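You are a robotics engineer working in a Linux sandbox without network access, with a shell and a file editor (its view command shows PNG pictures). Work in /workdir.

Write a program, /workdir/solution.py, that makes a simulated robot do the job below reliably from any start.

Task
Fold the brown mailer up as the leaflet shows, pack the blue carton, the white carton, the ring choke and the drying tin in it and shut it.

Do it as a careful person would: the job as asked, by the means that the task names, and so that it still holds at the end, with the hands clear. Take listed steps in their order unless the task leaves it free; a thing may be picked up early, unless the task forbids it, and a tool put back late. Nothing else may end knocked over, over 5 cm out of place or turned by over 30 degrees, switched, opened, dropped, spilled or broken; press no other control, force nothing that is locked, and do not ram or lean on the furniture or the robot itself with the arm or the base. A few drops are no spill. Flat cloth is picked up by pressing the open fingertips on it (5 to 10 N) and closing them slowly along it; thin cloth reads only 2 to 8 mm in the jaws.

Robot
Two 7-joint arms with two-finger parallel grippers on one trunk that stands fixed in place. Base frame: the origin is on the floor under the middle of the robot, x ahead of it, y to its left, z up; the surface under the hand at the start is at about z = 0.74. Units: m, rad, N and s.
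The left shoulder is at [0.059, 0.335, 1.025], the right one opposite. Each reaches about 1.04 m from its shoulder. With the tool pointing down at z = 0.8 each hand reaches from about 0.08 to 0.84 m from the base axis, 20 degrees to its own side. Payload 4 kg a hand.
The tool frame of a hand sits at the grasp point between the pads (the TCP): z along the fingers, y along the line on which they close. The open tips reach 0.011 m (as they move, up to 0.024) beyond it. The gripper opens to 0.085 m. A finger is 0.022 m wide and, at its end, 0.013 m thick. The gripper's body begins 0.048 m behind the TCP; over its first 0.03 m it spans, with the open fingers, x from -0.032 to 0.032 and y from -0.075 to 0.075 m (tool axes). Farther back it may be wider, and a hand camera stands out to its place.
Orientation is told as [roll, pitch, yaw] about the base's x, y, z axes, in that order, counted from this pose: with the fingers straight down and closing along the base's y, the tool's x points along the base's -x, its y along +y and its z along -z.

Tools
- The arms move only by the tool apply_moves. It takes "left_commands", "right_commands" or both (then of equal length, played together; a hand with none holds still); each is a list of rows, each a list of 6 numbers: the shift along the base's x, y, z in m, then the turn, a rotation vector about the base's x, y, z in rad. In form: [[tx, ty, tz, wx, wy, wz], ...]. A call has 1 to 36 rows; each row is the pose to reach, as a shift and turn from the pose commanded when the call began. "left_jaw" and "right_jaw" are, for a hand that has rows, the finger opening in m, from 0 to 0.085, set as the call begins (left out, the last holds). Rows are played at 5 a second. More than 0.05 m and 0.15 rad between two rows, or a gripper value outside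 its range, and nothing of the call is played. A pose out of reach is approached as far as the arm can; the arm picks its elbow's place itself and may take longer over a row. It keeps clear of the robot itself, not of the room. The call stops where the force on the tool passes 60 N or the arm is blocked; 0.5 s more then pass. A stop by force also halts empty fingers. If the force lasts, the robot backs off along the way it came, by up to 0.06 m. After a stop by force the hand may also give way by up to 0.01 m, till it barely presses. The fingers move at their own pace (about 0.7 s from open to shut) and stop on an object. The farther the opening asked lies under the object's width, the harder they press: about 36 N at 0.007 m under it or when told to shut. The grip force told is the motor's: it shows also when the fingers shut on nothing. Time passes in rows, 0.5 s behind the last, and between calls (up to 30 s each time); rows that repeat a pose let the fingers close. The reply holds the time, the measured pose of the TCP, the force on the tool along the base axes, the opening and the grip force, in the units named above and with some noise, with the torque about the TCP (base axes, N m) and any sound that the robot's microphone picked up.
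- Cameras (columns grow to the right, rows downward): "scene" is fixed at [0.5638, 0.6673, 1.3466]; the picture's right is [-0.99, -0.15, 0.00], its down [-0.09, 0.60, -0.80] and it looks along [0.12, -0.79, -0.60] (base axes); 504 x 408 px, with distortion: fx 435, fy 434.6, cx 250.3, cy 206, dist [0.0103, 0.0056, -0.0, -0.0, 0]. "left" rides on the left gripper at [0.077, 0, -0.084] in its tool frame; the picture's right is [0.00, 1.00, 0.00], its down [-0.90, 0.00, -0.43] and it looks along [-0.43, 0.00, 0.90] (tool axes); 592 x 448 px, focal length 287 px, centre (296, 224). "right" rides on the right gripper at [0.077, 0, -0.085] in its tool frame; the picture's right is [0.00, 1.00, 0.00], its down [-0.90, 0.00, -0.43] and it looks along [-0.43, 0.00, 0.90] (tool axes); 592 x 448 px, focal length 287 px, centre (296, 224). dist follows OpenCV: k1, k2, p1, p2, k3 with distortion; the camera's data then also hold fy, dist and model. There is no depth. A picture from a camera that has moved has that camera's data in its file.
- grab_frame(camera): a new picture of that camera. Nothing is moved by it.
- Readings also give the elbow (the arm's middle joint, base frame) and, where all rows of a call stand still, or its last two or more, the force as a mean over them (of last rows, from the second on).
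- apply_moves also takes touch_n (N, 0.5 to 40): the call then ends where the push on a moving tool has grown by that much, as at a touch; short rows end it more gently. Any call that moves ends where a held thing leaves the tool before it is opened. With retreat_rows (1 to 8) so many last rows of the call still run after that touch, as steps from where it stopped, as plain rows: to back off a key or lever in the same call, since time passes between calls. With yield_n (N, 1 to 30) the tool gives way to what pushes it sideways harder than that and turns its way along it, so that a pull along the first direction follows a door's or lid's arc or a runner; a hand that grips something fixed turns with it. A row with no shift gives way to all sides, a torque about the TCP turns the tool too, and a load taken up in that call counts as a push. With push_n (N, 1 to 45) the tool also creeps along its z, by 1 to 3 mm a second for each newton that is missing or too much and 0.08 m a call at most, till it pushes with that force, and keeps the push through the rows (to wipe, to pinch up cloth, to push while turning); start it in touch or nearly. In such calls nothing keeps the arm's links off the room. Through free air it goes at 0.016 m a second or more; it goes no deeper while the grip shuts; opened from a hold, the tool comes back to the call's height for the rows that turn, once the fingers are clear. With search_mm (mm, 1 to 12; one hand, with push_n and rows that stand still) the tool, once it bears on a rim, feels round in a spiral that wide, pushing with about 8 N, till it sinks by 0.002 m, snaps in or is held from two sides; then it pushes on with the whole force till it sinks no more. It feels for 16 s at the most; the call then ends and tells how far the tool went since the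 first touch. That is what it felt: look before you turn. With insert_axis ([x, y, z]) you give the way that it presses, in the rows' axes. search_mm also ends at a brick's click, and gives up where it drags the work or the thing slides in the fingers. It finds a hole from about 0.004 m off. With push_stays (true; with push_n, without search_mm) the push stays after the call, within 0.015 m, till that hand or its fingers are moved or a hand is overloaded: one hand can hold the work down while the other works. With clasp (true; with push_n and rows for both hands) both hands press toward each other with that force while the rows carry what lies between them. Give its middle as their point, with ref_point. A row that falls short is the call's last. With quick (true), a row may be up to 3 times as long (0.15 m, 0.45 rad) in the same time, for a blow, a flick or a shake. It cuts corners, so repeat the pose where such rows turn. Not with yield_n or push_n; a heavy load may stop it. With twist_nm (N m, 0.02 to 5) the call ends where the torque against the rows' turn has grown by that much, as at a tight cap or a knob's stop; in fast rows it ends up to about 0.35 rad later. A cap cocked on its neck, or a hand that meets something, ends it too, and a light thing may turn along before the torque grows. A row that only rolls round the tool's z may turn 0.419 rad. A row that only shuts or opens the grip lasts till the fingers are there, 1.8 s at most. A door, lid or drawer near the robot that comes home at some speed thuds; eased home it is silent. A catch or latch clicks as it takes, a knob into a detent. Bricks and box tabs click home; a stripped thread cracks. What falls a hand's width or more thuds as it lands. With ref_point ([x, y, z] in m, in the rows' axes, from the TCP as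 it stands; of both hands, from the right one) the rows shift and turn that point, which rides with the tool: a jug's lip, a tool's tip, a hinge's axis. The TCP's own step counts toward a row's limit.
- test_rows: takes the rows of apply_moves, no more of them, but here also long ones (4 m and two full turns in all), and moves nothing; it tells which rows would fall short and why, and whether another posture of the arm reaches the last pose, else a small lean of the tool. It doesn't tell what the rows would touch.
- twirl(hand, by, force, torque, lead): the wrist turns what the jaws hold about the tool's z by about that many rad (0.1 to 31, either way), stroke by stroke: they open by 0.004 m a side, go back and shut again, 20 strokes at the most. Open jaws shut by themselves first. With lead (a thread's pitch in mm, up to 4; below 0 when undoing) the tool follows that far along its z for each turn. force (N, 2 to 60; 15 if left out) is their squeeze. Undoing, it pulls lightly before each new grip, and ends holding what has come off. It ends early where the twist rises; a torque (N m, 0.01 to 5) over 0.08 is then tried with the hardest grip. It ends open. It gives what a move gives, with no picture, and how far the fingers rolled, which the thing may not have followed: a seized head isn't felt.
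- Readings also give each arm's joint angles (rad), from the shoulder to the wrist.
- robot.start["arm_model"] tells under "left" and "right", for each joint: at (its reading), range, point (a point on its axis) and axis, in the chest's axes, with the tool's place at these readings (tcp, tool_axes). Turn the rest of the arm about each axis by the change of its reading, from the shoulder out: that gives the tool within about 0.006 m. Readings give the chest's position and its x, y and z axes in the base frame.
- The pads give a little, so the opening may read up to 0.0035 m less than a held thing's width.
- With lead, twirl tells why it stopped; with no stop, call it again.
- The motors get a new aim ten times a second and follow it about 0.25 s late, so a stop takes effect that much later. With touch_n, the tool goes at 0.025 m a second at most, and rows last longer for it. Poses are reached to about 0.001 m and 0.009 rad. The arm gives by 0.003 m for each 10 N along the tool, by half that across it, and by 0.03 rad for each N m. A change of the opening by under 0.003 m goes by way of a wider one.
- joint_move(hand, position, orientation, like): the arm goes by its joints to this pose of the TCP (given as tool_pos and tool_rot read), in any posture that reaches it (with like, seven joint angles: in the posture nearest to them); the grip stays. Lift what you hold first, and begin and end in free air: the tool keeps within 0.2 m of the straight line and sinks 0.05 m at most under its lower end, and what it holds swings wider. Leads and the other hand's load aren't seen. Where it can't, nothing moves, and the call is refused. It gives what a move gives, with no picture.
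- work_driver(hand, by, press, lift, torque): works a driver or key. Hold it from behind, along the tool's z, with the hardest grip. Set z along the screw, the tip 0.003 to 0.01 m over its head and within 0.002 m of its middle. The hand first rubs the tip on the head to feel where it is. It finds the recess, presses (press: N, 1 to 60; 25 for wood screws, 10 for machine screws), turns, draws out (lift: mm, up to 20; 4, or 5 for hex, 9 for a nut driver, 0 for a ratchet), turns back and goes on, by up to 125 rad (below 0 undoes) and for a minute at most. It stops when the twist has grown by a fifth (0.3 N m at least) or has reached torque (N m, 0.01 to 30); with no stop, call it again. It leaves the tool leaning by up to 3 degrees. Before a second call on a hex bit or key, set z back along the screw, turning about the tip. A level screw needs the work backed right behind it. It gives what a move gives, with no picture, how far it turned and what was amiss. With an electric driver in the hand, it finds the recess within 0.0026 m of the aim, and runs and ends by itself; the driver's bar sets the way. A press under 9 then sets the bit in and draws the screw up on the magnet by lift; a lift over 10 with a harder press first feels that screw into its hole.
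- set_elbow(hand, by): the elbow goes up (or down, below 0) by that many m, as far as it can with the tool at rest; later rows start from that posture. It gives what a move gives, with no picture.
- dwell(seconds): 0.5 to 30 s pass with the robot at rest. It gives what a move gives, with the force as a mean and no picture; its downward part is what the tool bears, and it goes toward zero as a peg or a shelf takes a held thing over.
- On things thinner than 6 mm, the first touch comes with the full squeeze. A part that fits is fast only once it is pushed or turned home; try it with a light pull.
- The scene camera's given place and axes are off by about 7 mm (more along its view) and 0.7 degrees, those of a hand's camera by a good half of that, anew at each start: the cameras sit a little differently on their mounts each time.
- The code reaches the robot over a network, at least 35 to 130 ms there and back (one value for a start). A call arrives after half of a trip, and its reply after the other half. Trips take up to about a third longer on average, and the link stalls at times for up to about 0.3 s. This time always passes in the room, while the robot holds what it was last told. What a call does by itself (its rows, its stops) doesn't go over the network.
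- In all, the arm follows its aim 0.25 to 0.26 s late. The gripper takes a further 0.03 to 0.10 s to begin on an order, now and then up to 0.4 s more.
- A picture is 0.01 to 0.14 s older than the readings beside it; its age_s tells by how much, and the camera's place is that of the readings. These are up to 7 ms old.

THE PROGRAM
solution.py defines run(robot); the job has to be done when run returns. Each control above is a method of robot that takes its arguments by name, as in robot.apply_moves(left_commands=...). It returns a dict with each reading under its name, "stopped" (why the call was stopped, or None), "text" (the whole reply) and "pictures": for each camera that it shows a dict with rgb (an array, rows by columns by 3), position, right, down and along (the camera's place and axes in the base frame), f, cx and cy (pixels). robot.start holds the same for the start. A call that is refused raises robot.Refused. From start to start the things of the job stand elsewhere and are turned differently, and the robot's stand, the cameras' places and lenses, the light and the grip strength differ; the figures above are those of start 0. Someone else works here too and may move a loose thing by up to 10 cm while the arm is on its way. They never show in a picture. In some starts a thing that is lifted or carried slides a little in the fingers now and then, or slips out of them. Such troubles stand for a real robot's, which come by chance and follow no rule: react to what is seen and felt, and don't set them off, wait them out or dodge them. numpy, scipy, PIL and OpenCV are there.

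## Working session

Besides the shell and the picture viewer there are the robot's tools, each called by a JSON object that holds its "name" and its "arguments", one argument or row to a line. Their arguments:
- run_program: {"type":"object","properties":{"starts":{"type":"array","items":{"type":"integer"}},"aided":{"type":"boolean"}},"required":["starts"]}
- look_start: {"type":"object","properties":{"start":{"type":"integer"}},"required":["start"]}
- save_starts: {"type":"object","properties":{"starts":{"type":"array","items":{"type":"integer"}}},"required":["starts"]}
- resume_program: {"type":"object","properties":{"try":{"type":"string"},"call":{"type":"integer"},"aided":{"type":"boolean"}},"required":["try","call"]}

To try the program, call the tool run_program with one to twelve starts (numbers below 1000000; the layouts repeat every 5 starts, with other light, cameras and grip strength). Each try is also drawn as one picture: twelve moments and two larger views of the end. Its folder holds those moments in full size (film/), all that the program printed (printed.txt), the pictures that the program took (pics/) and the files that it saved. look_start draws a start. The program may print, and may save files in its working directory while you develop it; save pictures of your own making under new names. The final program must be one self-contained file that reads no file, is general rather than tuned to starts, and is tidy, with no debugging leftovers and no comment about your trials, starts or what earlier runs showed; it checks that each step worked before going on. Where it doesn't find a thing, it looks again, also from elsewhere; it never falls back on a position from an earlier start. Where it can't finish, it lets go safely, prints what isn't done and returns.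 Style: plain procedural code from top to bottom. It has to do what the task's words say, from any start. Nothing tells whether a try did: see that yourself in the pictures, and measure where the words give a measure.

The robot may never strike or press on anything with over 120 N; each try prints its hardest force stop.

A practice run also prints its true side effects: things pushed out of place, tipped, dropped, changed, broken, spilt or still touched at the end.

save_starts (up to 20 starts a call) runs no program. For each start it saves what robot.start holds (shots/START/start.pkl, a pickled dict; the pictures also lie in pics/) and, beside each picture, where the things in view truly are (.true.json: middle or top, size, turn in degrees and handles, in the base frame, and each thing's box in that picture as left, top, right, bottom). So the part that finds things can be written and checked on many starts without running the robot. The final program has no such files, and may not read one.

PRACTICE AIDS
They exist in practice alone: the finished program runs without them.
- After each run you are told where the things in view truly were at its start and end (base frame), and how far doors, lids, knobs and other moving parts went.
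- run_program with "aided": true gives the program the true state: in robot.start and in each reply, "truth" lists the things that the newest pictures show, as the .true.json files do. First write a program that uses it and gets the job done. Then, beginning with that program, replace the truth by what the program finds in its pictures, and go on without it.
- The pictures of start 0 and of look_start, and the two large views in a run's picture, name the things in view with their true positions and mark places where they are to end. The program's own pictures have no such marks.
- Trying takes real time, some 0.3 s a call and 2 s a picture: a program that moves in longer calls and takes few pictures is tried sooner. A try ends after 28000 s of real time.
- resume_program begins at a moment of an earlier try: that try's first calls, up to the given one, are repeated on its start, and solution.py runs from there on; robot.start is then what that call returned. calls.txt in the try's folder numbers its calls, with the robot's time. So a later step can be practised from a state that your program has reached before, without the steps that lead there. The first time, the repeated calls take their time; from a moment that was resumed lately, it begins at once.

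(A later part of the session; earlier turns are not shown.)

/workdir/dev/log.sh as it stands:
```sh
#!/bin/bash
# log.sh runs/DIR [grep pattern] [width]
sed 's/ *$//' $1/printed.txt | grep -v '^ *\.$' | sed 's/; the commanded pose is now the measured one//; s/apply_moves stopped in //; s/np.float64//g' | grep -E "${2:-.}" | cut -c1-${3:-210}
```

{"name": "run_program", "arguments": {
  "starts": [0,1,2,3,4],
  "aided": true
}}

```text
start 0: the program ran to its end; ended at 662 s after 338 calls; force stops 1, the hardest at 64 N; side effects: sp box lid is still touched; sp box flap is still touched; sp box left side is still touched; picture: runs/038_start0/film.png
truly, at the start (base frame, m): brown mailer middle [0.61, -0.042, 0.741], turned -94.0 degrees; blue carton middle [0.639, -0.344, 0.751], turned -59.0 degrees; brown mailer inside top [0.614, -0.042, 0.743], turned -94.0 degrees; white carton middle [0.701, 0.284, 0.751], turned -94.0 degrees; ring choke middle [0.54, 0.217, 0.75], turned -106.0 degrees; drying tin middle [0.724, -0.274, 0.75], turned -81.0 degrees; brown mailer left front ear middle [0.532, 0.085, 0.741], turned to -0.0 degrees (shut 90.0, open 0.0); brown mailer left inner wall middle [0.624, 0.149, 0.741], turned to 0.0 degrees (shut 90.0, open 0.0); brown mailer left wall top middle [0.621, 0.118, 0.741], turned to 0.0 degrees (shut 90.0, open 0.0); brown mailer left outer wall middle [0.619, 0.085, 0.741], turned to -0.0 degrees (shut 90.0, open 0.0); brown mailer right front ear middle [0.514, -0.156, 0.741], turned to -0.0 degrees (shut 90.0, open 0.0); brown mailer right inner wall middle [0.596, -0.233, 0.741], turned to 0.0 degrees (shut 90.0, open 0.0); brown mailer right wall top middle [0.598, -0.201, 0.741],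 turned to 0.0 degrees (shut 90.0, open 0.0); brown mailer right outer wall middle [0.6, -0.169, 0.741], turned to -0.0 degrees (shut 90.0, open 0.0); brown mailer front wall middle [0.522, -0.035, 0.741], turned to 0.0 degrees (shut 90.0, open 0.0); brown mailer left back ear middle [0.705, 0.073, 0.741], turned to 0.0 degrees (shut 90.0, open 0.0)
truly, at the end (base frame, m): brown mailer middle [0.492, -0.007, 0.741], turned -96.0 degrees; blue carton middle [0.5, -0.043, 0.754], turned -1.0 degrees; brown mailer inside top [0.496, -0.007, 0.743], turned -96.0 degrees; white carton middle [0.505, 0.049, 0.754], turned 171.0 degrees; ring choke middle [0.476, -0.005, 0.753], turned -145.0 degrees; drying tin middle [0.524, -0.008, 0.753], turned -65.0 degrees; brown mailer lid middle [0.539, -0.012, 0.856], turned to 9.6 degrees (shut 90.0, open 0.0); brown mailer left wall top middle [0.502, 0.087, 0.8], turned to 87.2 degrees (shut 90.0, open 0.0); brown mailer tuck flap middle [0.507, -0.008, 0.899], turned to 109.2 degrees (shut 90.0, open 0.0); brown mailer left outer wall middle [0.503, 0.091, 0.771], turned to 90.2 degrees (shut 90.0, open 0.0); brown mailer left inner wall middle [0.502, 0.084, 0.771], turned to 92.1 degrees (shut 90.0, open 0.0); brown mailer left lid wing middle [0.528, 0.078, 0.853], turned to 86.2 degrees (shut 90.0, open 0.0); brown mailer back wall middle [0.55, -0.013, 0.771], turned to 91.0 degrees (shut 90.0, open 0.0); brown mailer front wall middle [0.432, 0.0, 0.77], turned to 87.8 degrees (shut 90.0, open 0.0); brown mailer right back ear middle [0.514, -0.105, 0.769], turned to 87.7 degrees (shut 90.0, open 0.0); brown mailer right front ear middle [0.447, -0.099, 0.77], turned to 85.3 degrees (shut 90.0, open 0.0)
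truly, parts that move: brown mailer left front ear turns from 90 (shut) to 0 (open) degrees: -0 at the start, -0 to 143.9 on the way, 89.8 at the end; brown mailer left inner wall turns from 90 (shut) to 0 (open) degrees: 0 at the start, 0 to 110.1 on the way, 92.1 at the end; brown mailer left wall top turns from 90 (shut) to 0 (open) degrees: 0 at the start, -0.1 to 89.1 on the way, 87.2 at the end; brown mailer left outer wall turns from 90 (shut) to 0 (open) degrees: -0 at the start, -0 to 90.4 on the way, 90.2 at the end; brown mailer right front ear turns from 90 (shut) to 0 (open) degrees: -0 at the start, -0 to 147.6 on the way, 85.3 at the end; brown mailer right inner wall turns from 90 (shut) to 0 (open) degrees: 0 at the start, 0 to 109.5 on the way, 63.9 at the end; brown mailer right wall top turns from 90 (shut) to 0 (open) degrees: 0 at the start, -0.1 to 99 on the way, 53 at the end; brown mailer right outer wall turns from 90 (shut) to 0 (open) degrees: -0 at the start, -0 to 90.5 on the way, 50.6 at the end
                                                                                                                                                                                                                                                                                                                                                                                                                                                                                                                                                                                                                                                                                                                                                                                                                                                                                                                                                                                                                                                                                                                                                                                                                                                                                                                                                                                                             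                                                                                                                                                                                                                                                                                                                                                                                                                                                                                                                                                                                                                                                                                                                                                                                                                                                                                                                                                                                                                                                                                                                                                                                     .

start 1: the program ran to its end; ended at 713 s after 367 calls; force stops 0; side effects: none; picture: runs/038_start1/film.png
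truly, at the start (base frame, m): brown mailer middle [0.608, -0.044, 0.741], turned -81.0 degrees; blue carton middle [0.581, -0.362, 0.751], turned -110.0 degrees; brown mailer inside top [0.612, -0.043, 0.743], turned -81.0 degrees; white carton middle [0.77, 0.188, 0.751], turned -76.0 degrees; ring choke middle [0.559, 0.285, 0.75], turned -83.0 degrees; drying tin middle [0.793, -0.295, 0.75], turned -68.0 degrees; brown mailer left inner wall middle [0.576, 0.145, 0.741], turned to 0.0 degrees (shut 90.0, open 0.0); brown mailer left wall top middle [0.582, 0.114, 0.741], turned to 0.0 degrees (shut 90.0, open 0.0); brown mailer right front ear middle [0.542, -0.178, 0.741], turned to -0.0 degrees (shut 90.0, open 0.0); brown mailer left front ear middle [0.502, 0.061, 0.741], turned to -0.0 degrees (shut 90.0, open 0.0); brown mailer left outer wall middle [0.587, 0.082, 0.741], turned to -0.0 degrees (shut 90.0, open 0.0); brown mailer right outer wall middle [0.629, -0.17, 0.741], turned to -0.0 degrees (shut 90.0, open 0.0); brown mailer right wall top middle [0.634, -0.202, 0.741], turned to 0.0 degrees (shut 90.0, open 0.0); brown mailer right inner wall middle [0.639, -0.233, 0.741], turned to 0.0 degrees (shut 90.0, open 0.0); brown mailer front wall middle [0.521, -0.058, 0.741], turned to 0.0 degrees (shut 90.0, open 0.0); brown mailer left back ear middle [0.673, 0.09, 0.741], turned to 0.0 degrees (shut 90.0, open 0.0)
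truly, at the end (base frame, m): brown mailer right wall top middle [0.546, -0.087, 0.8], turned to 85.2 degrees (shut 90.0, open 0.0); brown mailer left wall top middle [0.548, 0.104, 0.799], turned to 93.3 degrees (shut 90.0, open 0.0); brown mailer right outer wall middle [0.546, -0.09, 0.771], turned to 89.5 degrees (shut 90.0, open 0.0); brown mailer left outer wall middle [0.548, 0.107, 0.771], turned to 89.5 degrees (shut 90.0, open 0.0); brown mailer right lid wing middle [0.546, -0.079, 0.776], turned to 89.0 degrees (shut 90.0, open 0.0); brown mailer right inner wall middle [0.546, -0.083, 0.772], turned to 94.0 degrees (shut 90.0, open 0.0); brown mailer left lid wing middle [0.548, 0.096, 0.776], turned to 88.9 degrees (shut 90.0, open 0.0); brown mailer left inner wall middle [0.548, 0.1, 0.771], turned to 86.0 degrees (shut 90.0, open 0.0); brown mailer lid middle [0.547, 0.009, 0.797], turned to 91.0 degrees (shut 90.0, open 0.0); brown mailer back wall middle [0.606, 0.008, 0.771], turned to 91.3 degrees (shut 90.0, open 0.0); brown mailer tuck flap middle [0.491, 0.009, 0.769], turned to 88.5 degrees (shut 90.0, open 0.0); brown mailer front wall middle [0.487, 0.009, 0.77], turned to 87.5 degrees (shut 90.0, open 0.0)
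truly, parts that move: brown mailer left inner wall turns from 90 (shut) to 0 (open) degrees: 0 at the start, 0 to 109.5 on the way, 86 at the end; brown mailer left wall top turns from 90 (shut) to 0 (open) degrees: 0 at the start, -0.2 to 98.6 on the way, 93.3 at the end; brown mailer right front ear turns from 90 (shut) to 0 (open) degrees: -0 at the start, -0 to 143.8 on the way, 89.5 at the end; brown mailer left front ear turns from 90 (shut) to 0 (open) degrees: -0 at the start, -0 to 146.1 on the way, 89.5 at the end; brown mailer left outer wall turns from 90 (shut) to 0 (open) degrees: -0 at the start, -0.1 to 90.4 on the way, 89.5 at the end; brown mailer right outer wall turns from 90 (shut) to 0 (open) degrees: -0 at the start, -0 to 90.5 on the way, 89.5 at the end; brown mailer right wall top turns from 90 (shut) to 0 (open) degrees: 0 at the start, 0 to 98.8 on the way, 85.2 at the end; brown mailer right inner wall turns from 90 (shut) to 0 (open) degrees: 0 at the start, 0 to 108.4 on the way, 94 at the end
                                                                                                                                                                                                                                                                                                                                                                                                                                                                                                                                                                                                                                                                                                                                                                                                                                                                                                                                                                                                                                                                                                                                                                                                                                                                                                                                                                                                              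                                                                                                                                                                                                                                                                                                                                                                                                                                                                                                                                                                                                                                                                                                                                                                                                                                                                                                                                                                                                                                                                                                                                                                                    .

start 2: the program ran to its end; ended at 721 s after 353 calls; force stops 0; side effects: sp box lid is still touched; sp box flap is still touched; sp choke does not stay where it was left; sp carton does not stay where it was left; picture: runs/038_start2/film.png
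truly, at the start (base frame, m): brown mailer middle [0.602, 0.003, 0.741], turned -96.0 degrees; blue carton middle [0.609, -0.319, 0.751], turned -85.0 degrees; brown mailer inside top [0.606, 0.002, 0.743], turned -96.0 degrees; white carton middle [0.649, 0.289, 0.751], turned -58.0 degrees; ring choke middle [0.727, 0.217, 0.75], turned -57.0 degrees; drying tin middle [0.731, -0.298, 0.75], turned -84.0 degrees; brown mailer right inner wall middle [0.581, -0.188, 0.741], turned to 0.0 degrees (shut 90.0, open 0.0); brown mailer right wall top middle [0.585, -0.156, 0.741], turned to 0.0 degrees (shut 90.0, open 0.0); brown mailer right front ear middle [0.503, -0.108, 0.741], turned to -0.0 degrees (shut 90.0, open 0.0); brown mailer right outer wall middle [0.588, -0.124, 0.741], turned to -0.0 degrees (shut 90.0, open 0.0); brown mailer left front ear middle [0.529, 0.133, 0.741], turned to -0.0 degrees (shut 90.0, open 0.0); brown mailer left inner wall middle [0.623, 0.193, 0.741], turned to 0.0 degrees (shut 90.0, open 0.0); brown mailer left wall top middle [0.62, 0.162, 0.741], turned to 0.0 degrees (shut 90.0, open 0.0); brown mailer left outer wall middle [0.616, 0.13, 0.741], turned to -0.0 degrees (shut 90.0, open 0.0); brown mailer right back ear middle [0.675, -0.127, 0.741], turned to 0.0 degrees (shut 90.0, open 0.0); brown mailer front wall middle [0.515, 0.012, 0.741], turned to 0.0 degrees (shut 90.0, open 0.0)
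truly, at the end (base frame, m): brown mailer lid middle [0.573, -0.234, 0.922], turned to -2.1 degrees (shut 90.0, open 0.0); brown mailer tuck flap middle [0.544, -0.262, 0.963], turned to 101.2 degrees (shut 90.0, open 0.0); brown mailer right lid wing middle [0.548, -0.305, 0.871], turned to 85.6 degrees (shut 90.0, open 0.0); brown mailer left lid wing middle [0.555, -0.161, 0.973], turned to 87.0 degrees (shut 90.0, open 0.0); brown mailer right inner wall middle [0.509, -0.277, 0.807], turned to 68.1 degrees (shut 90.0, open 0.0); brown mailer left wall top middle [0.517, -0.113, 0.921], turned to 86.6 degrees (shut 90.0, open 0.0); brown mailer front wall middle [0.461, -0.165, 0.833], turned to 88.1 degrees (shut 90.0, open 0.0); brown mailer left outer wall middle [0.523, -0.094, 0.9], turned to 89.5 degrees (shut 90.0, open 0.0); brown mailer right outer wall middle [0.516, -0.265, 0.77], turned to 53.1 degrees (shut 90.0, open 0.0)
truly, parts that move: brown mailer right inner wall turns from 90 (shut) to 0 (open) degrees: 0 at the start, 0 to 108.5 on the way, 68.1 at the end; brown mailer right wall top turns from 90 (shut) to 0 (open) degrees: 0 at the start, -0.2 to 99 on the way, 54.4 at the end; brown mailer right front ear turns from 90 (shut) to 0 (open) degrees: -0 at the start, -0 to 148.1 on the way, 84.6 at the end; brown mailer right outer wall turns from 90 (shut) to 0 (open) degrees: -0 at the start, -0 to 90.5 on the way, 53.1 at the end; brown mailer left front ear turns from 90 (shut) to 0 (open) degrees: -0 at the start, -0 to 147 on the way, 89.5 at the end; brown mailer left inner wall turns from 90 (shut) to 0 (open) degrees: 0 at the start, 0 to 109.5 on the way, 92.6 at the end; brown mailer left wall top turns from 90 (shut) to 0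 (open) degrees: 0 at the start, -0.1 to 88.6 on the way, 86.6 at the end; brown mailer left outer wall turns from 90 (shut) to 0 (open) degrees: -0 at the start, -0 to 90.4 on the way, 89.5 at the end
                                                                                                                                                                                                                                                                                                                                                                                                                                                                                                                                                                                                                                                                                                                                                                                                                                                                                                                                                                                                                                                                                                                                                                                                                                                                                                                                                                                                                                                                                                                                                                                                                                                                                                                                                                                                                                                                                                                                                                                                                                                                                                                                                                                                                                                                                      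                                                                                                                                                                                                                                                                                                            .

start 3: the program ran to its end; ended at 503 s after 250 calls; force stops 0; side effects: none; picture: runs/038_start3/film.png
truly, at the start (base frame, m): brown mailer middle [0.608, 0.032, 0.741], turned -82.0 degrees; blue carton middle [0.524, -0.219, 0.751], turned -78.0 degrees; brown mailer inside top [0.612, 0.033, 0.743], turned -82.0 degrees; white carton middle [0.835, 0.248, 0.751], turned -58.0 degrees; ring choke middle [0.612, 0.37, 0.75], turned -106.0 degrees; drying tin middle [0.772, -0.231, 0.75], turned -69.0 degrees; brown mailer left inner wall middle [0.582, 0.222, 0.741], turned to 0.0 degrees (shut 90.0, open 0.0); brown mailer left wall top middle [0.586, 0.191, 0.741], turned to 0.0 degrees (shut 90.0, open 0.0); brown mailer left outer wall middle [0.59, 0.159, 0.741], turned to -0.0 degrees (shut 90.0, open 0.0); brown mailer left front ear middle [0.505, 0.14, 0.741], turned to -0.0 degrees (shut 90.0, open 0.0); brown mailer left back ear middle [0.677, 0.164, 0.741], turned to 0.0 degrees (shut 90.0, open 0.0); brown mailer right front ear middle [0.538, -0.099, 0.741], turned to -0.0 degrees (shut 90.0, open 0.0); brown mailer right inner wall middle [0.634, -0.158, 0.741], turned to 0.0 degrees (shut 90.0, open 0.0); brown mailer right wall top middle [0.629, -0.126, 0.741], turned to 0.0 degrees (shut 90.0, open 0.0); brown mailer right outer wall middle [0.625, -0.094, 0.741], turned to -0.0 degrees (shut 90.0, open 0.0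); brown mailer left lid wing middle [0.767, 0.163, 0.741], turned to 0.0 degrees (shut 90.0, open 0.0)
truly, at the end (base frame, m): brown mailer middle [0.542, -0.005, 0.741], turned -85.0 degrees; blue carton middle [0.554, -0.057, 0.754], turned 10.0 degrees; brown mailer inside top [0.546, -0.005, 0.743], turned -85.0 degrees; ring choke middle [0.612, 0.37, 0.75], turned -106.0 degrees; drying tin middle [0.772, -0.231, 0.75], turned -69.0 degrees; brown mailer right wall top middle [0.554, -0.142, 0.787], turned to 51.2 degrees (shut 90.0, open 0.0); brown mailer left lid wing middle [0.601, 0.109, 0.858], turned to 0.9 degrees (shut 90.0, open 0.0); brown mailer right lid wing middle [0.62, -0.107, 0.858], turned to 0.0 degrees (shut 90.0, open 0.0); brown mailer right inner wall middle [0.552, -0.115, 0.8], turned to 62.5 degrees (shut 90.0, open 0.0); brown mailer right outer wall middle [0.553, -0.123, 0.763], turned to 46.5 degrees (shut 90.0, open 0.0); brown mailer right front ear middle [0.517, -0.105, 0.77], turned to 84.3 degrees (shut 90.0, open 0.0); brown mailer right back ear middle [0.587, -0.1, 0.772], turned to 81.9 degrees (shut 90.0, open 0.0); brown mailer left wall top middle [0.534, 0.09, 0.8], turned to 88.5 degrees (shut 90.0, open 0.0); brown mailer left back ear middle [0.57, 0.093, 0.772], turned to 89.5 degrees (shut 90.0, open 0.0); brown mailer left outer wall middle [0.534, 0.093, 0.771], turned to 89.5 degrees (shut 90.0, open 0.0); brown mailer left inner wall middle [0.535, 0.086, 0.771], turned to 90.7 degrees (shut 90.0, open 0.0)
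truly, parts that move: brown mailer left inner wall turns from 90 (shut) to 0 (open) degrees: 0 at the start, 0 to 109.2 on the way, 90.7 at the end; brown mailer left wall top turns from 90 (shut) to 0 (open) degrees: 0 at the start, 0 to 89.5 on the way, 88.5 at the end; brown mailer left outer wall turns from 90 (shut) to 0 (open) degrees: -0 at the start, -0 to 90.5 on the way, 89.5 at the end; brown mailer left front ear turns from 90 (shut) to 0 (open) degrees: -0 at the start, -0 to 146.6 on the way, 89.5 at the end; brown mailer left back ear turns from 90 (shut) to 0 (open) degrees: 0 at the start, -3.5 to 139.5 on the way, 89.5 at the end; brown mailer right front ear turns from 90 (shut) to 0 (open) degrees: -0 at the start, -0 to 147.3 on the way, 84.3 at the end; brown mailer right inner wall turns from 90 (shut) to 0 (open) degrees: 0 at the start, 0 to 108.7 on the way, 62.5 at the end; brown mailer right wall top turns from 90 (shut) to 0 (open) degrees: 0 at the start, -0.1 to 99 on the way, 51.2 at the end
                                                                                                                                                                                                                                                                                                                                                                                                                                                                                                                                                                                                                                                                                                                                                                                                                                                                                                                                                                                                                                                                                                                                                                                                                                                                                                                                                                                                               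                                                                                                                                                                                                                                                                                                                                                                                                                                                                                                                                                                                                                                                                                                                                                                                                                                                                                                                                                                                                                                                                                                                                                                                   .

start 4: the program ran to its end; ended at 495 s after 236 calls; force stops 0; side effects: none; picture: runs/038_start4/film.png
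truly, at the start (base frame, m): brown mailer middle [0.623, -0.051, 0.741], turned -75.0 degrees; blue carton middle [0.657, -0.328, 0.751], turned -86.0 degrees; brown mailer inside top [0.627, -0.05, 0.743], turned -75.0 degrees; white carton middle [0.665, 0.294, 0.751], turned -85.0 degrees; ring choke middle [0.595, 0.332, 0.75], turned -82.0 degrees; drying tin middle [0.754, -0.322, 0.75], turned -123.0 degrees; brown mailer left front ear middle [0.507, 0.043, 0.741], turned to -0.0 degrees (shut 90.0, open 0.0); brown mailer left inner wall middle [0.572, 0.134, 0.741], turned to 0.0 degrees (shut 90.0, open 0.0); brown mailer left wall top middle [0.58, 0.103, 0.741], turned to 0.0 degrees (shut 90.0, open 0.0); brown mailer left outer wall middle [0.589, 0.072, 0.741], turned to -0.0 degrees (shut 90.0, open 0.0); brown mailer front wall middle [0.538, -0.074, 0.741], turned to 0.0 degrees (shut 90.0, open 0.0); brown mailer left back ear middle [0.674, 0.089, 0.741], turned to 0.0 degrees (shut 90.0, open 0.0); brown mailer back wall middle [0.708, -0.027, 0.741], turned to -0.0 degrees (shut 90.0, open 0.0)
truly, at the end (base frame, m): brown mailer middle [0.546, -0.001, 0.741], turned -92.0 degrees; blue carton middle [0.586, -0.29, 0.751], turned -38.0 degrees; brown mailer inside top [0.55, -0.001, 0.743], turned -92.0 degrees; white carton middle [0.665, 0.294, 0.751], turned -85.0 degrees; ring choke middle [0.595, 0.332, 0.75], turned -82.0 degrees; drying tin middle [0.754, -0.322, 0.75], turned -123.0 degrees; brown mailer right lid wing middle [0.608, -0.111, 0.858], turned to 0.0 degrees (shut 90.0, open 0.0); brown mailer left lid wing middle [0.614, 0.106, 0.858], turned to 1.0 degrees (shut 90.0, open 0.0); brown mailer right wall top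 middle [0.543, -0.096, 0.799], turned to 93.1 degrees (shut 90.0, open 0.0); brown mailer right outer wall middle [0.543, -0.099, 0.771], turned to 89.5 degrees (shut 90.0, open 0.0); brown mailer right front ear middle [0.509, -0.095, 0.77], turned to 89.5 degrees (shut 90.0, open 0.0); brown mailer right inner wall middle [0.543, -0.092, 0.771], turned to 86.2 degrees (shut 90.0, open 0.0); brown mailer right back ear middle [0.578, -0.097, 0.771], turned to 89.5 degrees (shut 90.0, open 0.0); brown mailer left wall top middle [0.548, 0.094, 0.799], turned to 93.7 degrees (shut 90.0, open 0.0); brown mailer left outer wall middle [0.548, 0.098, 0.771], turned to 89.5 degrees (shut 90.0, open 0.0); brown mailer tuck flap middle [0.615, -0.003, 0.939], turned to -0.0 degrees (shut 90.0, open 0.0)
truly, parts that move: brown mailer left front ear turns from 90 (shut) to 0 (open) degrees: -0 at the start, -0 to 145.5 on the way, 89.5 at the end; brown mailer left inner wall turns from 90 (shut) to 0 (open) degrees: 0 at the start, 0 to 109.6 on the way, 85.6 at the end; brown mailer left wall top turns from 90 (shut) to 0 (open) degrees: 0 at the start, -0.2 to 98.3 on the way, 93.7 at the end; brown mailer left outer wall turns from 90 (shut) to 0 (open) degrees: -0 at the start, -0.1 to 90.4 on the way, 89.5 at the end; brown mailer front wall turns from 90 (shut) to 0 (open) degrees: 0 at the start, -3.7 to 124 on the way, 87.9 at the end; brown mailer left back ear turns from 90 (shut) to 0 (open) degrees: 0 at the start, -3.1 to 141.7 on the way, 89.5 at the end; brown mailer back wall turns from 90 (shut) to 0 (open) degrees: -0 at the start, -0.7 to 136 on the way, 86.3 at the end; brown mailer left lid wing turns from 90 (shut) to 0 (open) degrees: 0 at the start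, 0 to 1.3 on the way, 1 at the end
                                                                                                                                                                                                                                                                                                                                                                                                                                                                                                                                                                                                                                                                                                                                                                                                                                                                                                                                                                                                                                                                                                                                                                                                                                                                                                                                                                                                                                                                                                                                                                                                                                                                                                                                                                                                                                                                                                                                                                                                                                                                                                                                                                                                                                                                                                                                                                                                                                                            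                                                                                                                                      .
```

```bash
cd /workdir; for k in 0 2 3 1 4; do echo == $k; dev/log.sh runs/038_start$k 'eased|rolled|close 8|drag|open| up|press [0-9]|click' 200 | sed 's/ e-\?0\.[0-9]*//g; s/| [lr] \[[^]]*\] F\[[^]]*\] w[0-9.]* | /| /2' | sed -E 's/ (L|R)[BF]E=[0-9.]+//g' | head -24; done
```

```text
== 0
[136] 301s creased | r [-1, -81, 99] F[0.5, -1.9, 0.1] w0.1 | l [-58, 20, 25] F[0.5, 0.4, 6.2] w3.0 | FW=87.6 RIW=13.1 ROW=90.5 RWT=16.2 M[554, -2, 742
[154] 326s eased | l [0, 88, 66] F[0.4, -0.4, 4.8] w42.8 | BW=87.5 FW=87.9 M[554, -2, 742] y-1 t0
[158] 337s rolled | r [-1, -82, 14] F[1.0, 1.5, 1.3] w45.4 | l [0, 88, 66] F[0.1, 0.0, 4.7] w42.8 | RIW=50.3 ROW=90.2 RWT=99.0 M[553, 0, 741] y-1 t0
[162] 344s close 8 | r [0, -95, 15] F[0.1, -0.7, 0.0] w10.1 | l [0, 88, 66] F[-0.2, 0.0, 3.9] w42.8 | RIW=109.4 ROW=89.9 RWT=69.4 M[554, -3, 743] y-1 t
[163] 345s drag 11 | r [0, -94, 12] F[-1.1, -2.4, 3.7] w10.1 | l [0, 87, 66] F[0.4, -0.2, 4.5] w42.8 | RIW=109.4 ROW=89.9 RWT=69.3 M[554, -3, 741] y-1 
[164] 347s drag 7 | r [0, -95, 12] F[-2.9, -1.8, 9.6] w10.1 | l [0, 87, 66] F[0.5, -0.4, 4.1] w42.8 | RIW=109.5 ROW=89.9 RWT=69.3 M[554, -3, 741] y-1 t
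[165] 348s open | r [0, -82, 14] F[-0.1, 0.2, 0.0] w44.7 | l [0, 87, 66] F[-0.1, -0.0, 4.2] w42.8 | RIW=109.5 ROW=89.9 RWT=69.3 M[554, -3, 741] y-1 t0
[167] 350s up | RIW=109.4 ROW=89.9 RWT=69.4 M[554, -3, 741] y-1 t0
[170] 355s press 58 | r [1, -92, 66] F[-4.3, -0.6, 14.9] w0.0 | l [0, 88, 66] F[0.5, -0.2, 4.2] w42.8 | RIW=108.8 ROW=89.8 RWT=69.8 M[554, -3, 741] y-1
[171] 357s press 54 | r [1, -92, 66] F[-4.8, -2.2, 20.1] w0.0 | l [0, 88, 66] F[0.6, -0.1, 3.8] w42.8 | RIW=108.6 ROW=89.9 RWT=69.9 M[554, -3, 741] y-1
[172] 358s press 50 | r [1, -92, 66] F[-7.2, -2.9, 27.8] w0.0 | l [0, 88, 66] F[0.5, -0.1, 3.6] w42.8 | RIW=108.6 ROW=90.0 RWT=69.9 M[554, -3, 741] y-1
[173] 360s press 46 | r [1, -91, 66] F[-9.2, -3.7, 34.9] w0.0 | l [0, 88, 66] F[0.9, 0.1, 3.8] w42.8 | RIW=108.8 ROW=90.3 RWT=69.7 M[554, -3, 741] y-1 
[192] 390s creased | l [-1, 79, 99] F[0.2, 1.4, 0.4] w0.0 | r [-59, -20, 25] F[-0.0, -0.4, 7.4] w2.8 | FW=87.3 LIW=12.9 LOW=90.4 LWT=16.7 RIW=107.9 RWT=69.7 M[5
[197] 403s rolled | l [-1, 82, 12] F[0.2, -1.6, 0.4] w45.5 | r [-60, -19, 24] F[0.2, -0.4, 6.6] w3.6 | FW=87.5 LIW=59.7 LOW=89.7 LWT=87.1 RIW=107.2 ROW=89.7 RWT
[201] 410s close 8 | l [0, 95, 14] F[-0.0, -0.9, -2.3] w9.2 | r [-60, -19, 24] F[-0.4, 0.7, 6.3] w3.1 | FW=87.7 LIW=110.1 LOW=90.0 LWT=70.0 RIW=106.9 ROW=89.7 R
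[202] 412s drag 11 | l [0, 95, 14] F[-1.1, -0.4, 3.9] w9.2 | r [-60, -19, 24] F[-0.1, 0.9, 6.1] w3.1 | FW=87.7 LIW=110.1 LOW=90.0 LWT=70.0 RIW=106.8 ROW=89.7 RW
[203] 413s drag 7 | l [0, 95, 14] F[-3.2, 0.9, 11.6] w9.2 | r [-60, -19, 24] F[0.2, 1.2, 5.8] w3.1 | FW=87.7 LIW=109.8 LOW=90.0 LWT=70.3 RIW=106.8 ROW=89.7 RWT=
[204] 414s open | l [-1, 83, 13] F[0.1, -0.2, -0.2] w45.3 | r [-60, -19, 23] F[0.2, 0.1, 6.4] w3.1 | FW=87.8 LIW=107.4 LOW=89.8 LWT=71.5 RIW=106.7 ROW=89.7 RWT=
[206] 416s up | FW=87.8 LIW=107.1 LOW=89.8 LWT=71.9 RIW=106.6 ROW=89.6 RWT=69.8 M[554, -4, 741] y-1 t0
   !209 apply_moves  heard: click, click heard: click, click
[209] 421s press 58 | l [0, 92, 65] F[-2.0, 0.1, 9.4] w0.2 | r [-60, -19, 23] F[0.6, 0.7, 5.4] w2.7 | FW=87.7 LIW=98.3 LOW=89.6 LWT=80.9 RIW=106.4 RWT=69.8 M[55
[210] 423s press 54 | l [0, 91, 64] F[-3.4, 0.6, 16.9] w0.2 | r [-60, -19, 23] F[0.7, 0.7, 5.3] w3.0 | FW=87.7 LIW=97.4 LOW=90.4 LWT=81.9 RIW=106.3 RWT=69.8 M[5
[211] 424s press 50 | l [0, 91, 64] F[-5.1, 2.0, 23.2] w0.2 | r [-60, -19, 23] F[1.3, 1.1, 4.8] w2.8 | FW=87.7 LIW=95.0 LOW=90.4 LWT=85.4 RIW=106.3 RWT=69.8 M[5
[212] 426s press 46 | l [0, 91, 64] F[-6.3, 2.4, 30.3] w0.2 | r [-60, -20, 23] F[0.9, 1.0, 4.6] w2.8 | FW=87.7 LIW=91.6 LOW=90.4 LWT=88.8 RIW=106.2 RWT=69.8 M[5
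== 2
[137] 306s creased | r [0, -79, 98] F[0.4, -2.1, -0.0] w0.1 | l [-60, 21, 25] F[-0.7, 1.7, 6.0] w3.3 | FW=87.6 RIW=13.2 ROW=90.5 RWT=16.5 M[549, 7, 741
[158] 335s eased | l [0, 87, 66] F[-0.2, -0.7, 6.1] w44.4 | BW=87.1 FW=88.5 M[549, 8, 742] y0 t0
[163] 347s rolled | r [0, -82, 13] F[0.5, 1.9, 0.4] w45.3 | l [1, 88, 66] F[-0.4, 0.2, 5.9] w44.4 | FW=88.7 RIW=49.0 ROW=90.1 RWT=99.0 M[549, 9, 741] y
[167] 354s close 8 | r [0, -97, 15] F[0.0, -2.0, 0.2] w13.6 | l [1, 88, 66] F[-0.7, 0.4, 5.0] w44.7 | LOW=1.8 RIW=105.6 ROW=89.6 RWT=70.0 M[549, 5, 744
[168] 356s drag 11 | r [0, -96, 11] F[-0.1, -2.9, 0.0] w11.5 | l [1, 88, 66] F[0.2, 0.9, 5.5] w44.7 | RIW=108.1 ROW=89.8 RWT=69.7 M[549, 6, 742] y0 t1
[169] 358s drag 7 | r [0, -96, 9] F[-0.3, -3.8, 5.2] w11.2 | l [1, 88, 66] F[0.1, 0.6, 5.6] w44.4 | RIW=108.5 ROW=89.8 RWT=69.6 M[549, 7, 741] y0 t0
[170] 359s open | r [0, -82, 13] F[0.0, 0.0, 0.1] w45.5 | l [1, 88, 66] F[-0.1, 0.2, 5.6] w44.4 | FW=89.1 RIW=108.4 ROW=89.8 RWT=69.6 M[549, 7, 741] y0
[172] 361s up | RIW=108.3 ROW=89.8 RWT=69.6 M[549, 7, 741] y0 t0
[175] 366s press 58 | r [0, -93, 66] F[-2.9, -2.7, 14.7] w0.1 | l [1, 88, 66] F[0.7, -0.2, 5.4] w44.6 | RIW=108.4 ROW=90.4 RWT=69.3 M[549, 7, 741] y0 t
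[176] 368s press 54 | r [0, -93, 66] F[-5.2, -3.9, 21.9] w0.1 | l [1, 88, 66] F[0.6, 0.1, 5.2] w44.6 | RIW=108.3 ROW=90.4 RWT=69.4 M[549, 7, 741] y0 t0
[177] 370s press 50 | r [0, -93, 66] F[-7.2, -5.1, 28.5] w0.1 | l [1, 88, 66] F[1.0, 0.2, 5.0] w44.8 | RIW=108.1 ROW=90.4 RWT=69.5 M[549, 7, 741] y0 t0
[178] 371s press 46 | r [0, -93, 65] F[-8.8, -6.7, 35.6] w0.1 | l [1, 88, 66] F[1.4, 0.2, 4.7] w44.8 | RIW=108.0 ROW=90.4 RWT=69.6 M[549, 7, 741] y0 t0
[199] 414s creased | l [0, 79, 98] F[0.6, 2.0, 0.1] w0.0 | r [-59, -20, 24] F[-0.4, -0.8, 7.1] w2.6 | FW=87.6 LIW=12.9 LOW=90.4 LWT=17.1 RIW=106.9 ROW=89.7 RWT=
[204] 427s rolled | l [-1, 82, 13] F[-0.1, -1.4, 0.2] w45.5 | r [-59, -20, 24] F[0.0, -1.0, 6.2] w2.6 | BW=84.0 FW=87.6 LIW=62.0 LOW=89.8 LWT=86.2 RIW=106.3 ROW
[209] 435s close 8 | l [-1, 94, 14] F[0.5, -2.1, 0.0] w10.7 | r [-59, -19, 24] F[0.1, 2.6, 5.2] w3.4 | FW=87.6 LIW=109.5 LOW=89.9 LWT=69.3 RIW=106.0 ROW=89.6 RW
[210] 436s drag 11 | l [-1, 95, 13] F[-1.0, -0.2, 5.6] w9.1 | r [-59, -19, 24] F[-0.0, 2.4, 4.8] w3.4 | FW=87.6 LIW=107.5 LOW=89.9 LWT=72.7 RIW=105.9 ROW=89.6 R
[211] 438s drag 7 | l [1, 94, 9] F[-1.9, 1.2, 6.0] w9.1 | r [-59, -19, 23] F[0.2, 2.2, 5.1] w3.4 | FW=87.6 LIW=102.4 LOW=89.7 LWT=77.9 RIW=105.7 ROW=89.6 RWT=69
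[212] 439s open | l [0, 81, 12] F[0.0, -0.4, 0.2] w45.2 | r [-59, -19, 23] F[-0.1, 1.5, 5.0] w3.4 | BW=84.1 FW=87.6 LIW=101.2 LOW=89.6 LWT=77.9 RIW=105.7 ROW=89
[214] 441s up | FW=87.7 LIW=101.2 LOW=89.6 LWT=77.9 RIW=105.5 ROW=89.6 RWT=70.0 M[549, 6, 741] y0 t0
   !217 apply_moves  heard: click, click heard: click, click
[217] 447s press 58 | l [1, 92, 65] F[-1.2, 0.2, 9.9] w0.0 | r [-59, -20, 23] F[0.2, 0.8, 4.6] w3.4 | FW=87.7 LIW=98.5 LOW=89.7 LWT=80.7 RIW=105.1 ROW=89.6 RWT=
[218] 448s press 54 | l [0, 91, 65] F[-2.7, 1.0, 18.4] w0.0 | r [-59, -20, 23] F[0.1, 1.2, 4.6] w3.4 | FW=87.7 LIW=97.4 LOW=90.4 LWT=81.8 RIW=105.0 ROW=89.5 RWT
[219] 450s press 50 | l [0, 91, 64] F[-4.0, 1.6, 23.5] w0.0 | r [-59, -20, 23] F[0.8, 1.1, 4.3] w3.4 | FW=87.7 LIW=95.0 LOW=90.4 LWT=84.2 RIW=104.8 ROW=89.5 RWT
[220] 452s press 46 | l [1, 91, 64] F[-7.1, 2.8, 31.0] w0.0 | r [-59, -20, 23] F[0.4, 1.2, 3.8] w3.4 | FW=87.7 LIW=92.1 LOW=90.4 LWT=88.3 RIW=63.5 ROW=
== 3
[147] 326s creased | r [0, -79, 99] F[-0.0, -1.9, 0.3] w0.3 | l [-58, 20, 25] F[-0.1, 0.8, 7.9] w2.9 | BW=66.5 FW=87.5 RIW=13.1 ROW=90.5 RWT=16.5 M[554
[164] 348s eased | l [0, 86, 66] F[0.2, -1.1, 7.8] w43.3 | BW=86.7 FW=88.2 M[554, 3, 742] y0 t0
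[168] 360s rolled | r [0, -83, 14] F[-0.0, 1.0, 1.0] w45.3 | l [0, 86, 66] F[0.2, 0.1, 7.4] w43.3 | RIW=48.7 ROW=90.2 RWT=99.0 M[554, 4, 741] y-1 t0
[172] 366s close 8 | r [0, -96, 15] F[1.2, -1.7, 0.3] w11.2 | l [-1, 87, 66] F[-0.3, 0.3, 6.4] w43.7 | RIW=108.5 ROW=89.8 RWT=69.6 M[553, 1, 742] y0 t0
[173] 367s drag 11 | r [0, -96, 14] F[-1.8, -3.0, 6.4] w10.7 | l [0, 86, 66] F[-0.4, 0.5, 6.6] w43.4 | RIW=108.6 ROW=89.8 RWT=69.5 M[554, 2, 741] y0 t0
[174] 369s drag 7 | r [0, -96, 13] F[-2.6, -3.6, 9.3] w10.7 | l [0, 86, 66] F[-0.4, 0.1, 6.5] w43.4 | RIW=108.7 ROW=89.8 RWT=69.5 M[554, 2, 741] y0 t0
[175] 370s open | r [-1, -83, 14] F[0.2, -0.1, -0.1] w45.2 | l [0, 87, 66] F[-0.1, 0.7, 7.0] w43.4 | RIW=108.6 ROW=89.8 RWT=69.6 M[553, 2, 741] y0 t0
[177] 372s up | RIW=108.5 ROW=89.8 RWT=69.6 M[553, 2, 741] y0 t0
[180] 378s press 58 | r [1, -91, 65] F[-1.4, 1.7, 9.9] w0.0 | l [0, 86, 66] F[0.0, 0.2, 6.6] w43.4 | RIW=108.2 ROW=89.8 RWT=69.7 M[553, 2, 741] y0 t0
[181] 379s press 54 | r [1, -91, 64] F[-3.4, 0.8, 15.5] w0.0 | l [0, 86, 66] F[-0.0, -0.1, 6.2] w43.4 | RIW=108.1 ROW=89.8 RWT=69.7 M[553, 2, 741] y0 t
[182] 381s press 50 | r [1, -91, 64] F[-6.3, -0.5, 23.3] w0.0 | l [0, 86, 66] F[0.7, -0.6, 6.0] w43.4 | RIW=108.0 ROW=89.8 RWT=69.8 M[554, 2, 741] y0 t
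[183] 383s press 46 | r [1, -90, 64] F[-8.2, -1.5, 30.6] w0.0 | l [0, 87, 66] F[0.7, -0.2, 6.0] w43.4 | RIW=107.9 ROW=89.8 RWT=69.9 M[554, 2, 741] y0 t
[202] 414s creased | l [0, 79, 99] F[0.2, 1.8, 0.4] w0.0 | r [-58, -21, 25] F[0.0, -0.2, 6.9] w2.8 | FW=87.6 LIW=12.7 LOW=90.4 LWT=17.6 RIW=107.2 ROW=89.7 RWT=6
[207] 427s rolled | l [-1, 82, 13] F[-0.3, -1.4, 0.6] w45.5 | r [-59, -20, 24] F[0.3, -0.7, 6.0] w3.2 | FW=87.6 LIW=59.9 LOW=89.8 LWT=86.5 RIW=106.6 ROW=89.6 RW
[212] 434s close 8 | l [0, 96, 14] F[-0.0, 1.4, 0.0] w9.5 | r [-58, -20, 24] F[-0.0, -0.5, 5.6] w2.8 | FW=87.6 LIW=109.2 LOW=89.9 LWT=70.9 RIW=106.2 ROW=89.6 RW
[213] 436s drag 11 | l [1, 95, 14] F[-1.6, 2.3, 3.9] w9.5 | r [-58, -20, 24] F[0.1, -0.5, 5.6] w2.8 | FW=87.6 LIW=107.7 LOW=89.9 LWT=72.4 RIW=106.1 ROW=89.6 RWT
[214] 438s drag 7 | l [1, 95, 11] F[-0.9, 4.1, 6.7] w9.5 | r [-58, -20, 24] F[0.2, -0.7, 5.2] w2.8 | FW=87.6 LIW=103.1 LOW=89.8 LWT=77.2 RIW=106.1 ROW=89.6 RWT=
[215] 439s open | l [0, 82, 12] F[0.2, 0.3, -0.0] w45.3 | r [-59, -19, 24] F[0.4, -0.1, 5.4] w2.8 | FW=87.6 LIW=101.8 LOW=89.6 LWT=77.3 RIW=106.0 ROW=89.6 RWT=6
[217] 441s up | FW=87.6 LIW=101.8 LOW=89.6 LWT=77.4 RIW=105.8 ROW=89.6 RWT=69.9 M[554, 2, 742] y0 t0
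   !220 apply_moves  heard: click, click heard: click, click
[220] 447s press 58 | l [1, 93, 65] F[-3.2, 1.4, 12.4] w0.1 | r [-59, -19, 23] F[0.3, 0.5, 5.4] w2.9 | FW=87.6 LIW=98.5 LOW=90.4 LWT=80.7 RIW=105.4 RWT=70.0 M[5
[221] 449s press 54 | l [1, 93, 64] F[-3.6, 1.6, 17.2] w0.1 | r [-59, -19, 23] F[0.7, 0.6, 5.2] w2.9 | FW=87.6 LIW=96.5 LOW=90.4 LWT=82.7 RIW=105.3 RWT=70.1 M[5
[222] 450s press 50 | l [1, 93, 64] F[-5.8, 2.9, 24.3] w0.1 | r [-59, -19, 23] F[0.5, 0.5, 4.8] w2.9 | FW=87.6 LIW=92.5 LOW=90.4 LWT=86.8 RIW=105.2 RWT=70.1 M[5
[223] 452s press 46 | l [1, 92, 64] F[-7.7, 4.4, 31.4] w0.1 | r [-59, -20, 23] F[1.2, 1.1, 4.9] w2.9 | FW=87.6 LIW=90.9 LOW=90.5 LWT=89.5 RIW=105.1 RWT=70.2 M[5
== 1
[156] 329s creased | r [0, -79, 100] F[0.1, -1.8, 0.3] w0.0 | l [-58, 21, 25] F[0.2, 1.0, 7.8] w2.8 | FW=87.6 RIW=12.9 ROW=90.5 RWT=14.7 M[552, 1, 742]
[174] 353s eased | l [0, 87, 67] F[-0.1, 1.0, 6.1] w42.3 | BW=86.5 FW=87.0 M[553, 1, 741] y0 t0
[179] 365s rolled | r [-2, -82, 14] F[0.6, 1.4, 0.8] w45.2 | l [0, 87, 67] F[-0.1, 0.4, 5.8] w42.3 | RIW=49.1 ROW=90.1 RWT=98.8 M[552, 2, 741] y-1 t0
[184] 373s close 8 | r [-1, -95, 15] F[0.7, -0.1, -0.6] w9.2 | l [0, 86, 66] F[-0.2, 0.5, 7.1] w42.3 | RIW=108.4 ROW=89.9 RWT=71.8 M[553, 1, 742] y0 t0
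[185] 375s drag 11 | r [0, -95, 14] F[-1.3, -0.8, 5.7] w9.5 | l [0, 86, 66] F[0.2, -0.2, 6.8] w42.3 | RIW=107.8 ROW=89.9 RWT=72.4 M[553, 1, 741] y0 t0
[186] 377s drag 7 | r [0, -95, 13] F[-3.7, -3.1, 12.9] w9.1 | l [0, 86, 66] F[0.3, -0.2, 6.9] w42.3 | RIW=106.8 ROW=90.0 RWT=73.4 M[553, 1, 741] y0 t0
[187] 378s open | r [-1, -83, 12] F[0.5, -1.4, 1.3] w45.6 | l [0, 87, 66] F[0.2, 1.6, 6.8] w42.3 | RIW=102.9 ROW=89.7 RWT=76.2 M[554, 10, 741] y0 t0
[189] 380s up | RIW=102.2 ROW=89.6 RWT=77.0 M[554, 10, 741] y0 t0
   !192 apply_moves  heard: click, click heard: click, click
[192] 385s press 58 | r [0, -91, 64] F[-2.0, 0.0, 10.0] w0.4 | l [0, 87, 66] F[0.6, 0.5, 6.7] w42.3 | RIW=98.1 ROW=90.2 RWT=81.1 M[554, 10, 741] y0 t0
[193] 387s press 54 | r [0, -91, 63] F[-4.0, -1.8, 17.8] w0.4 | l [0, 87, 66] F[0.9, 0.2, 6.4] w42.3 | RIW=98.0 ROW=90.4 RWT=81.2 M[554, 10, 741] y0 t0
[194] 388s press 50 | r [0, -91, 63] F[-6.0, -2.4, 23.2] w0.4 | l [0, 87, 66] F[1.0, 0.6, 6.6] w42.3 | RIW=98.0 ROW=90.4 RWT=81.2 M[554, 10, 741] y0 t0
[195] 390s press 46 | r [1, -92, 62] F[-8.3, -3.8, 30.3] w0.4 | l [0, 87, 66] F[1.6, 0.3, 6.2] w42.3 | RIW=94.1 ROW=90.4 RWT=85.2 M[554, 10, 741] y0 t0
[214] 420s creased | l [-1, 79, 98] F[0.3, 1.8, 0.7] w0.1 | r [-58, -19, 26] F[0.2, -0.7, 7.0] w2.6 | FW=87.6 LIW=12.8 LOW=90.4 LWT=18.1 RIW=94.1 RWT=85.2 M[556
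[219] 433s rolled | l [-1, 82, 13] F[0.2, -1.2, 0.7] w45.4 | r [-59, -18, 25] F[-0.4, -0.7, 5.4] w3.3 | FW=87.5 LIW=48.3 LOW=90.1 LWT=98.5 RIW=94.1 ROW=89.5 RWT
[223] 439s close 8 | l [1, 95, 16] F[-0.1, -1.1, 3.3] w10.6 | r [-59, -18, 25] F[-0.2, 0.9, 5.7] w2.8 | FW=87.5 LIW=109.5 LOW=89.9 LWT=69.3 RIW=94.1 ROW=89.5 RW
   !224 apply_moves  heard: click, click heard: click, click
[224] 440s drag 11 | l [1, 95, 14] F[-2.2, 0.1, 7.4] w9.7 | r [-59, -18, 25] F[-0.2, 0.8, 4.8] w2.8 | FW=87.5 LIW=100.1 LOW=89.7 LWT=80.2 RIW=94.1 ROW=89.5 RWT=
[225] 442s drag 7 | l [2, 95, 12] F[-1.0, -0.1, 9.6] w9.7 | r [-59, -18, 25] F[0.0, 0.8, 5.0] w2.8 | FW=87.5 LIW=100.1 LOW=89.9 LWT=80.3 RIW=94.1 ROW=89.5 RWT=8
[226] 443s open | l [1, 83, 12] F[-0.0, -0.2, -0.2] w45.3 | r [-59, -19, 24] F[-0.4, 0.4, 5.6] w3.3 | FW=87.6 LIW=98.9 LOW=89.6 LWT=80.3 RIW=94.1 ROW=89.5 RWT=8
[228] 445s up | FW=87.6 LIW=98.9 LOW=89.6 LWT=80.3 RIW=94.1 ROW=89.5 RWT=85.2 M[554, 10, 742] y0 t0
[231] 450s press 58 | l [0, 92, 65] F[-3.0, 1.6, 12.2] w0.0 | r [-59, -19, 24] F[0.7, 0.7, 5.2] w3.3 | FW=87.7 LIW=98.2 LOW=90.4 LWT=81.0 RIW=94.1 RWT=85.2 M[55
[232] 452s press 54 | l [0, 91, 64] F[-5.3, 1.8, 18.6] w0.0 | r [-59, -19, 24] F[0.8, 0.8, 4.7] w3.3 | FW=87.7 LIW=90.3 LOW=90.4 LWT=88.9 RIW=94.1 RWT=85.2 M[55
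[233] 453s press 50 | l [0, 91, 63] F[-6.3, 1.2, 24.2] w0.0 | r [-59, -19, 24] F[0.8, 0.5, 4.6] w2.7 | FW=87.7 LIW=86.5 LOW=90.4 LWT=93.9 RIW=94.1 RWT=85.2 M[55
== 4
[138] 321s creased | r [-1, -80, 99] F[0.7, -1.5, 0.6] w0.0 | l [-60, 20, 25] F[-0.9, 0.6, 8.3] w2.9 | FW=87.8 RIW=13.1 ROW=90.4 RWT=17.6 M[549, -1, 74
[158] 350s eased | l [-1, 86, 66] F[0.4, -0.4, 6.0] w43.8 | BW=87.7 FW=88.4 M[549, -1, 742] y-1 t0
[163] 362s rolled | r [-1, -82, 13] F[-0.5, 1.9, 0.5] w45.6 | l [-1, 86, 66] F[0.7, 0.1, 6.4] w43.8 | RIW=47.4 ROW=90.0 RWT=99.0 M[550, -1, 741] y-1 t0
[167] 369s close 8 | r [-1, -96, 15] F[-0.1, -1.2, -1.2] w9.6 | l [-1, 86, 66] F[-0.2, 0.7, 5.5] w44.2 | LOW=1.7 RIW=107.0 ROW=89.9 RWT=73.1 M[550, -3,
[168] 371s drag 11 | r [0, -96, 12] F[-0.2, -2.3, -0.2] w9.2 | l [-1, 86, 66] F[0.2, 0.5, 5.4] w44.2 | RIW=106.0 ROW=89.8 RWT=74.2 M[550, -2, 742] y-1 
[169] 372s drag 7 | r [0, -96, 10] F[-0.8, -1.4, 4.1] w9.2 | l [-1, 86, 66] F[0.6, -0.5, 5.4] w44.2 | RIW=105.7 ROW=90.0 RWT=74.5 M[550, -2, 741] y-1 t
[170] 373s open | r [-1, -83, 14] F[0.2, 0.1, 0.3] w45.5 | l [-1, 86, 66] F[0.5, -0.2, 5.5] w44.2 | RIW=102.1 ROW=89.7 RWT=77.0 M[550, -2, 741] y-1 t0
[172] 375s up | RIW=101.6 ROW=89.6 RWT=77.6 M[550, -2, 741] y-1 t0
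   !175 apply_moves  heard: click, click heard: click, click
[175] 381s press 58 | r [0, -93, 65] F[-1.5, -0.1, 11.8] w0.0 | l [-1, 86, 66] F[0.6, -0.3, 5.4] w44.2 | RIW=98.5 ROW=90.3 RWT=80.7 M[550, -2, 741] y-1
[176] 382s press 54 | r [0, -92, 64] F[-3.5, -1.6, 17.0] w0.0 | l [-1, 86, 66] F[0.5, -0.2, 5.2] w44.2 | RIW=93.6 ROW=90.4 RWT=85.7 M[550, -2, 741] y-1
[177] 384s press 50 | r [0, -92, 63] F[-4.7, -2.1, 22.1] w0.0 | l [-1, 86, 66] F[0.6, -0.5, 5.0] w44.2 | RIW=87.1 ROW=90.4 RWT=93.3 M[550, -2, 741] y-1
[178] 386s press 46 | r [0, -92, 63] F[-7.0, -2.8, 30.0] w0.0 | l [-1, 86, 66] F[1.0, -0.4, 4.8] w44.2 | RIW=86.4 ROW=90.4 RWT=94.0 M[550, -2, 741] y-1
[199] 426s creased | l [0, 81, 97] F[0.3, 1.5, 1.0] w0.0 | r [-59, -20, 24] F[-0.4, -1.2, 5.7] w2.7 | FW=87.7 LIW=12.9 LOW=90.4 LWT=15.9 RIW=86.1 RWT=93.2 M[548
[204] 439s rolled | l [-1, 82, 12] F[-0.4, -1.2, 0.5] w45.6 | r [-59, -20, 23] F[0.2, -0.2, 4.3] w2.8 | FW=87.8 LIW=48.5 LOW=89.9 LWT=98.2 RIW=86.1 ROW=89.5 RWT
[208] 445s close 8 | l [0, 95, 15] F[-0.7, -0.6, 2.3] w10.3 | r [-60, -19, 23] F[-0.7, 1.9, 4.3] w3.4 | FW=87.8 LIW=109.6 LOW=89.9 LWT=69.3 RIW=86.1 ROW=89.5 RW
   !209 apply_moves  heard: click, click heard: click, click
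[209] 447s drag 11 | l [1, 95, 13] F[-1.7, 1.0, 5.7] w9.9 | r [-60, -19, 23] F[-0.0, 1.2, 4.0] w2.8 | FW=87.8 LIW=99.9 LOW=89.7 LWT=80.5 RIW=86.2 ROW=89.5 RWT=9
[210] 449s drag 7 | l [1, 95, 10] F[0.1, -0.1, 6.1] w9.9 | r [-60, -19, 23] F[-0.4, 1.2, 4.0] w2.8 | FW=87.8 LIW=99.5 LOW=89.7 LWT=80.8 RIW=86.2 ROW=89.5 RWT=93
[211] 450s open | l [0, 83, 12] F[0.1, -0.1, 0.1] w45.3 | r [-60, -20, 23] F[-0.2, 0.3, 4.4] w3.1 | FW=87.8 LIW=98.3 LOW=89.6 LWT=80.9 RIW=86.2 ROW=89.5 RWT=93.
[213] 452s up | FW=87.8 LIW=98.3 LOW=89.6 LWT=80.9 RIW=86.2 ROW=89.5 RWT=93.1 M[547, -1, 742] y-2 t0
[216] 457s press 58 | l [1, 92, 65] F[-3.6, 0.2, 12.0] w0.1 | r [-59, -20, 23] F[0.7, 0.4, 3.4] w3.1 | FW=87.8 LIW=98.3 LOW=90.0 LWT=80.9 RIW=86.2 RWT=93.1 M[54
[217] 459s press 54 | l [1, 91, 64] F[-3.9, 0.0, 16.1] w0.1 | r [-59, -20, 23] F[0.8, 0.2, 3.0] w3.1 | FW=87.8 LIW=94.4 LOW=90.4 LWT=84.8 RIW=86.2 RWT=93.1 M[54
[218] 460s press 50 | l [1, 91, 64] F[-3.5, 0.6, 22.8] w0.1 | r [-59, -20, 23] F[1.5, 0.8, 3.1] w3.1 | FW=87.8 LIW=86.9 LOW=90.4 LWT=93.5 RIW=86.2 RWT=93.1 M[54
```

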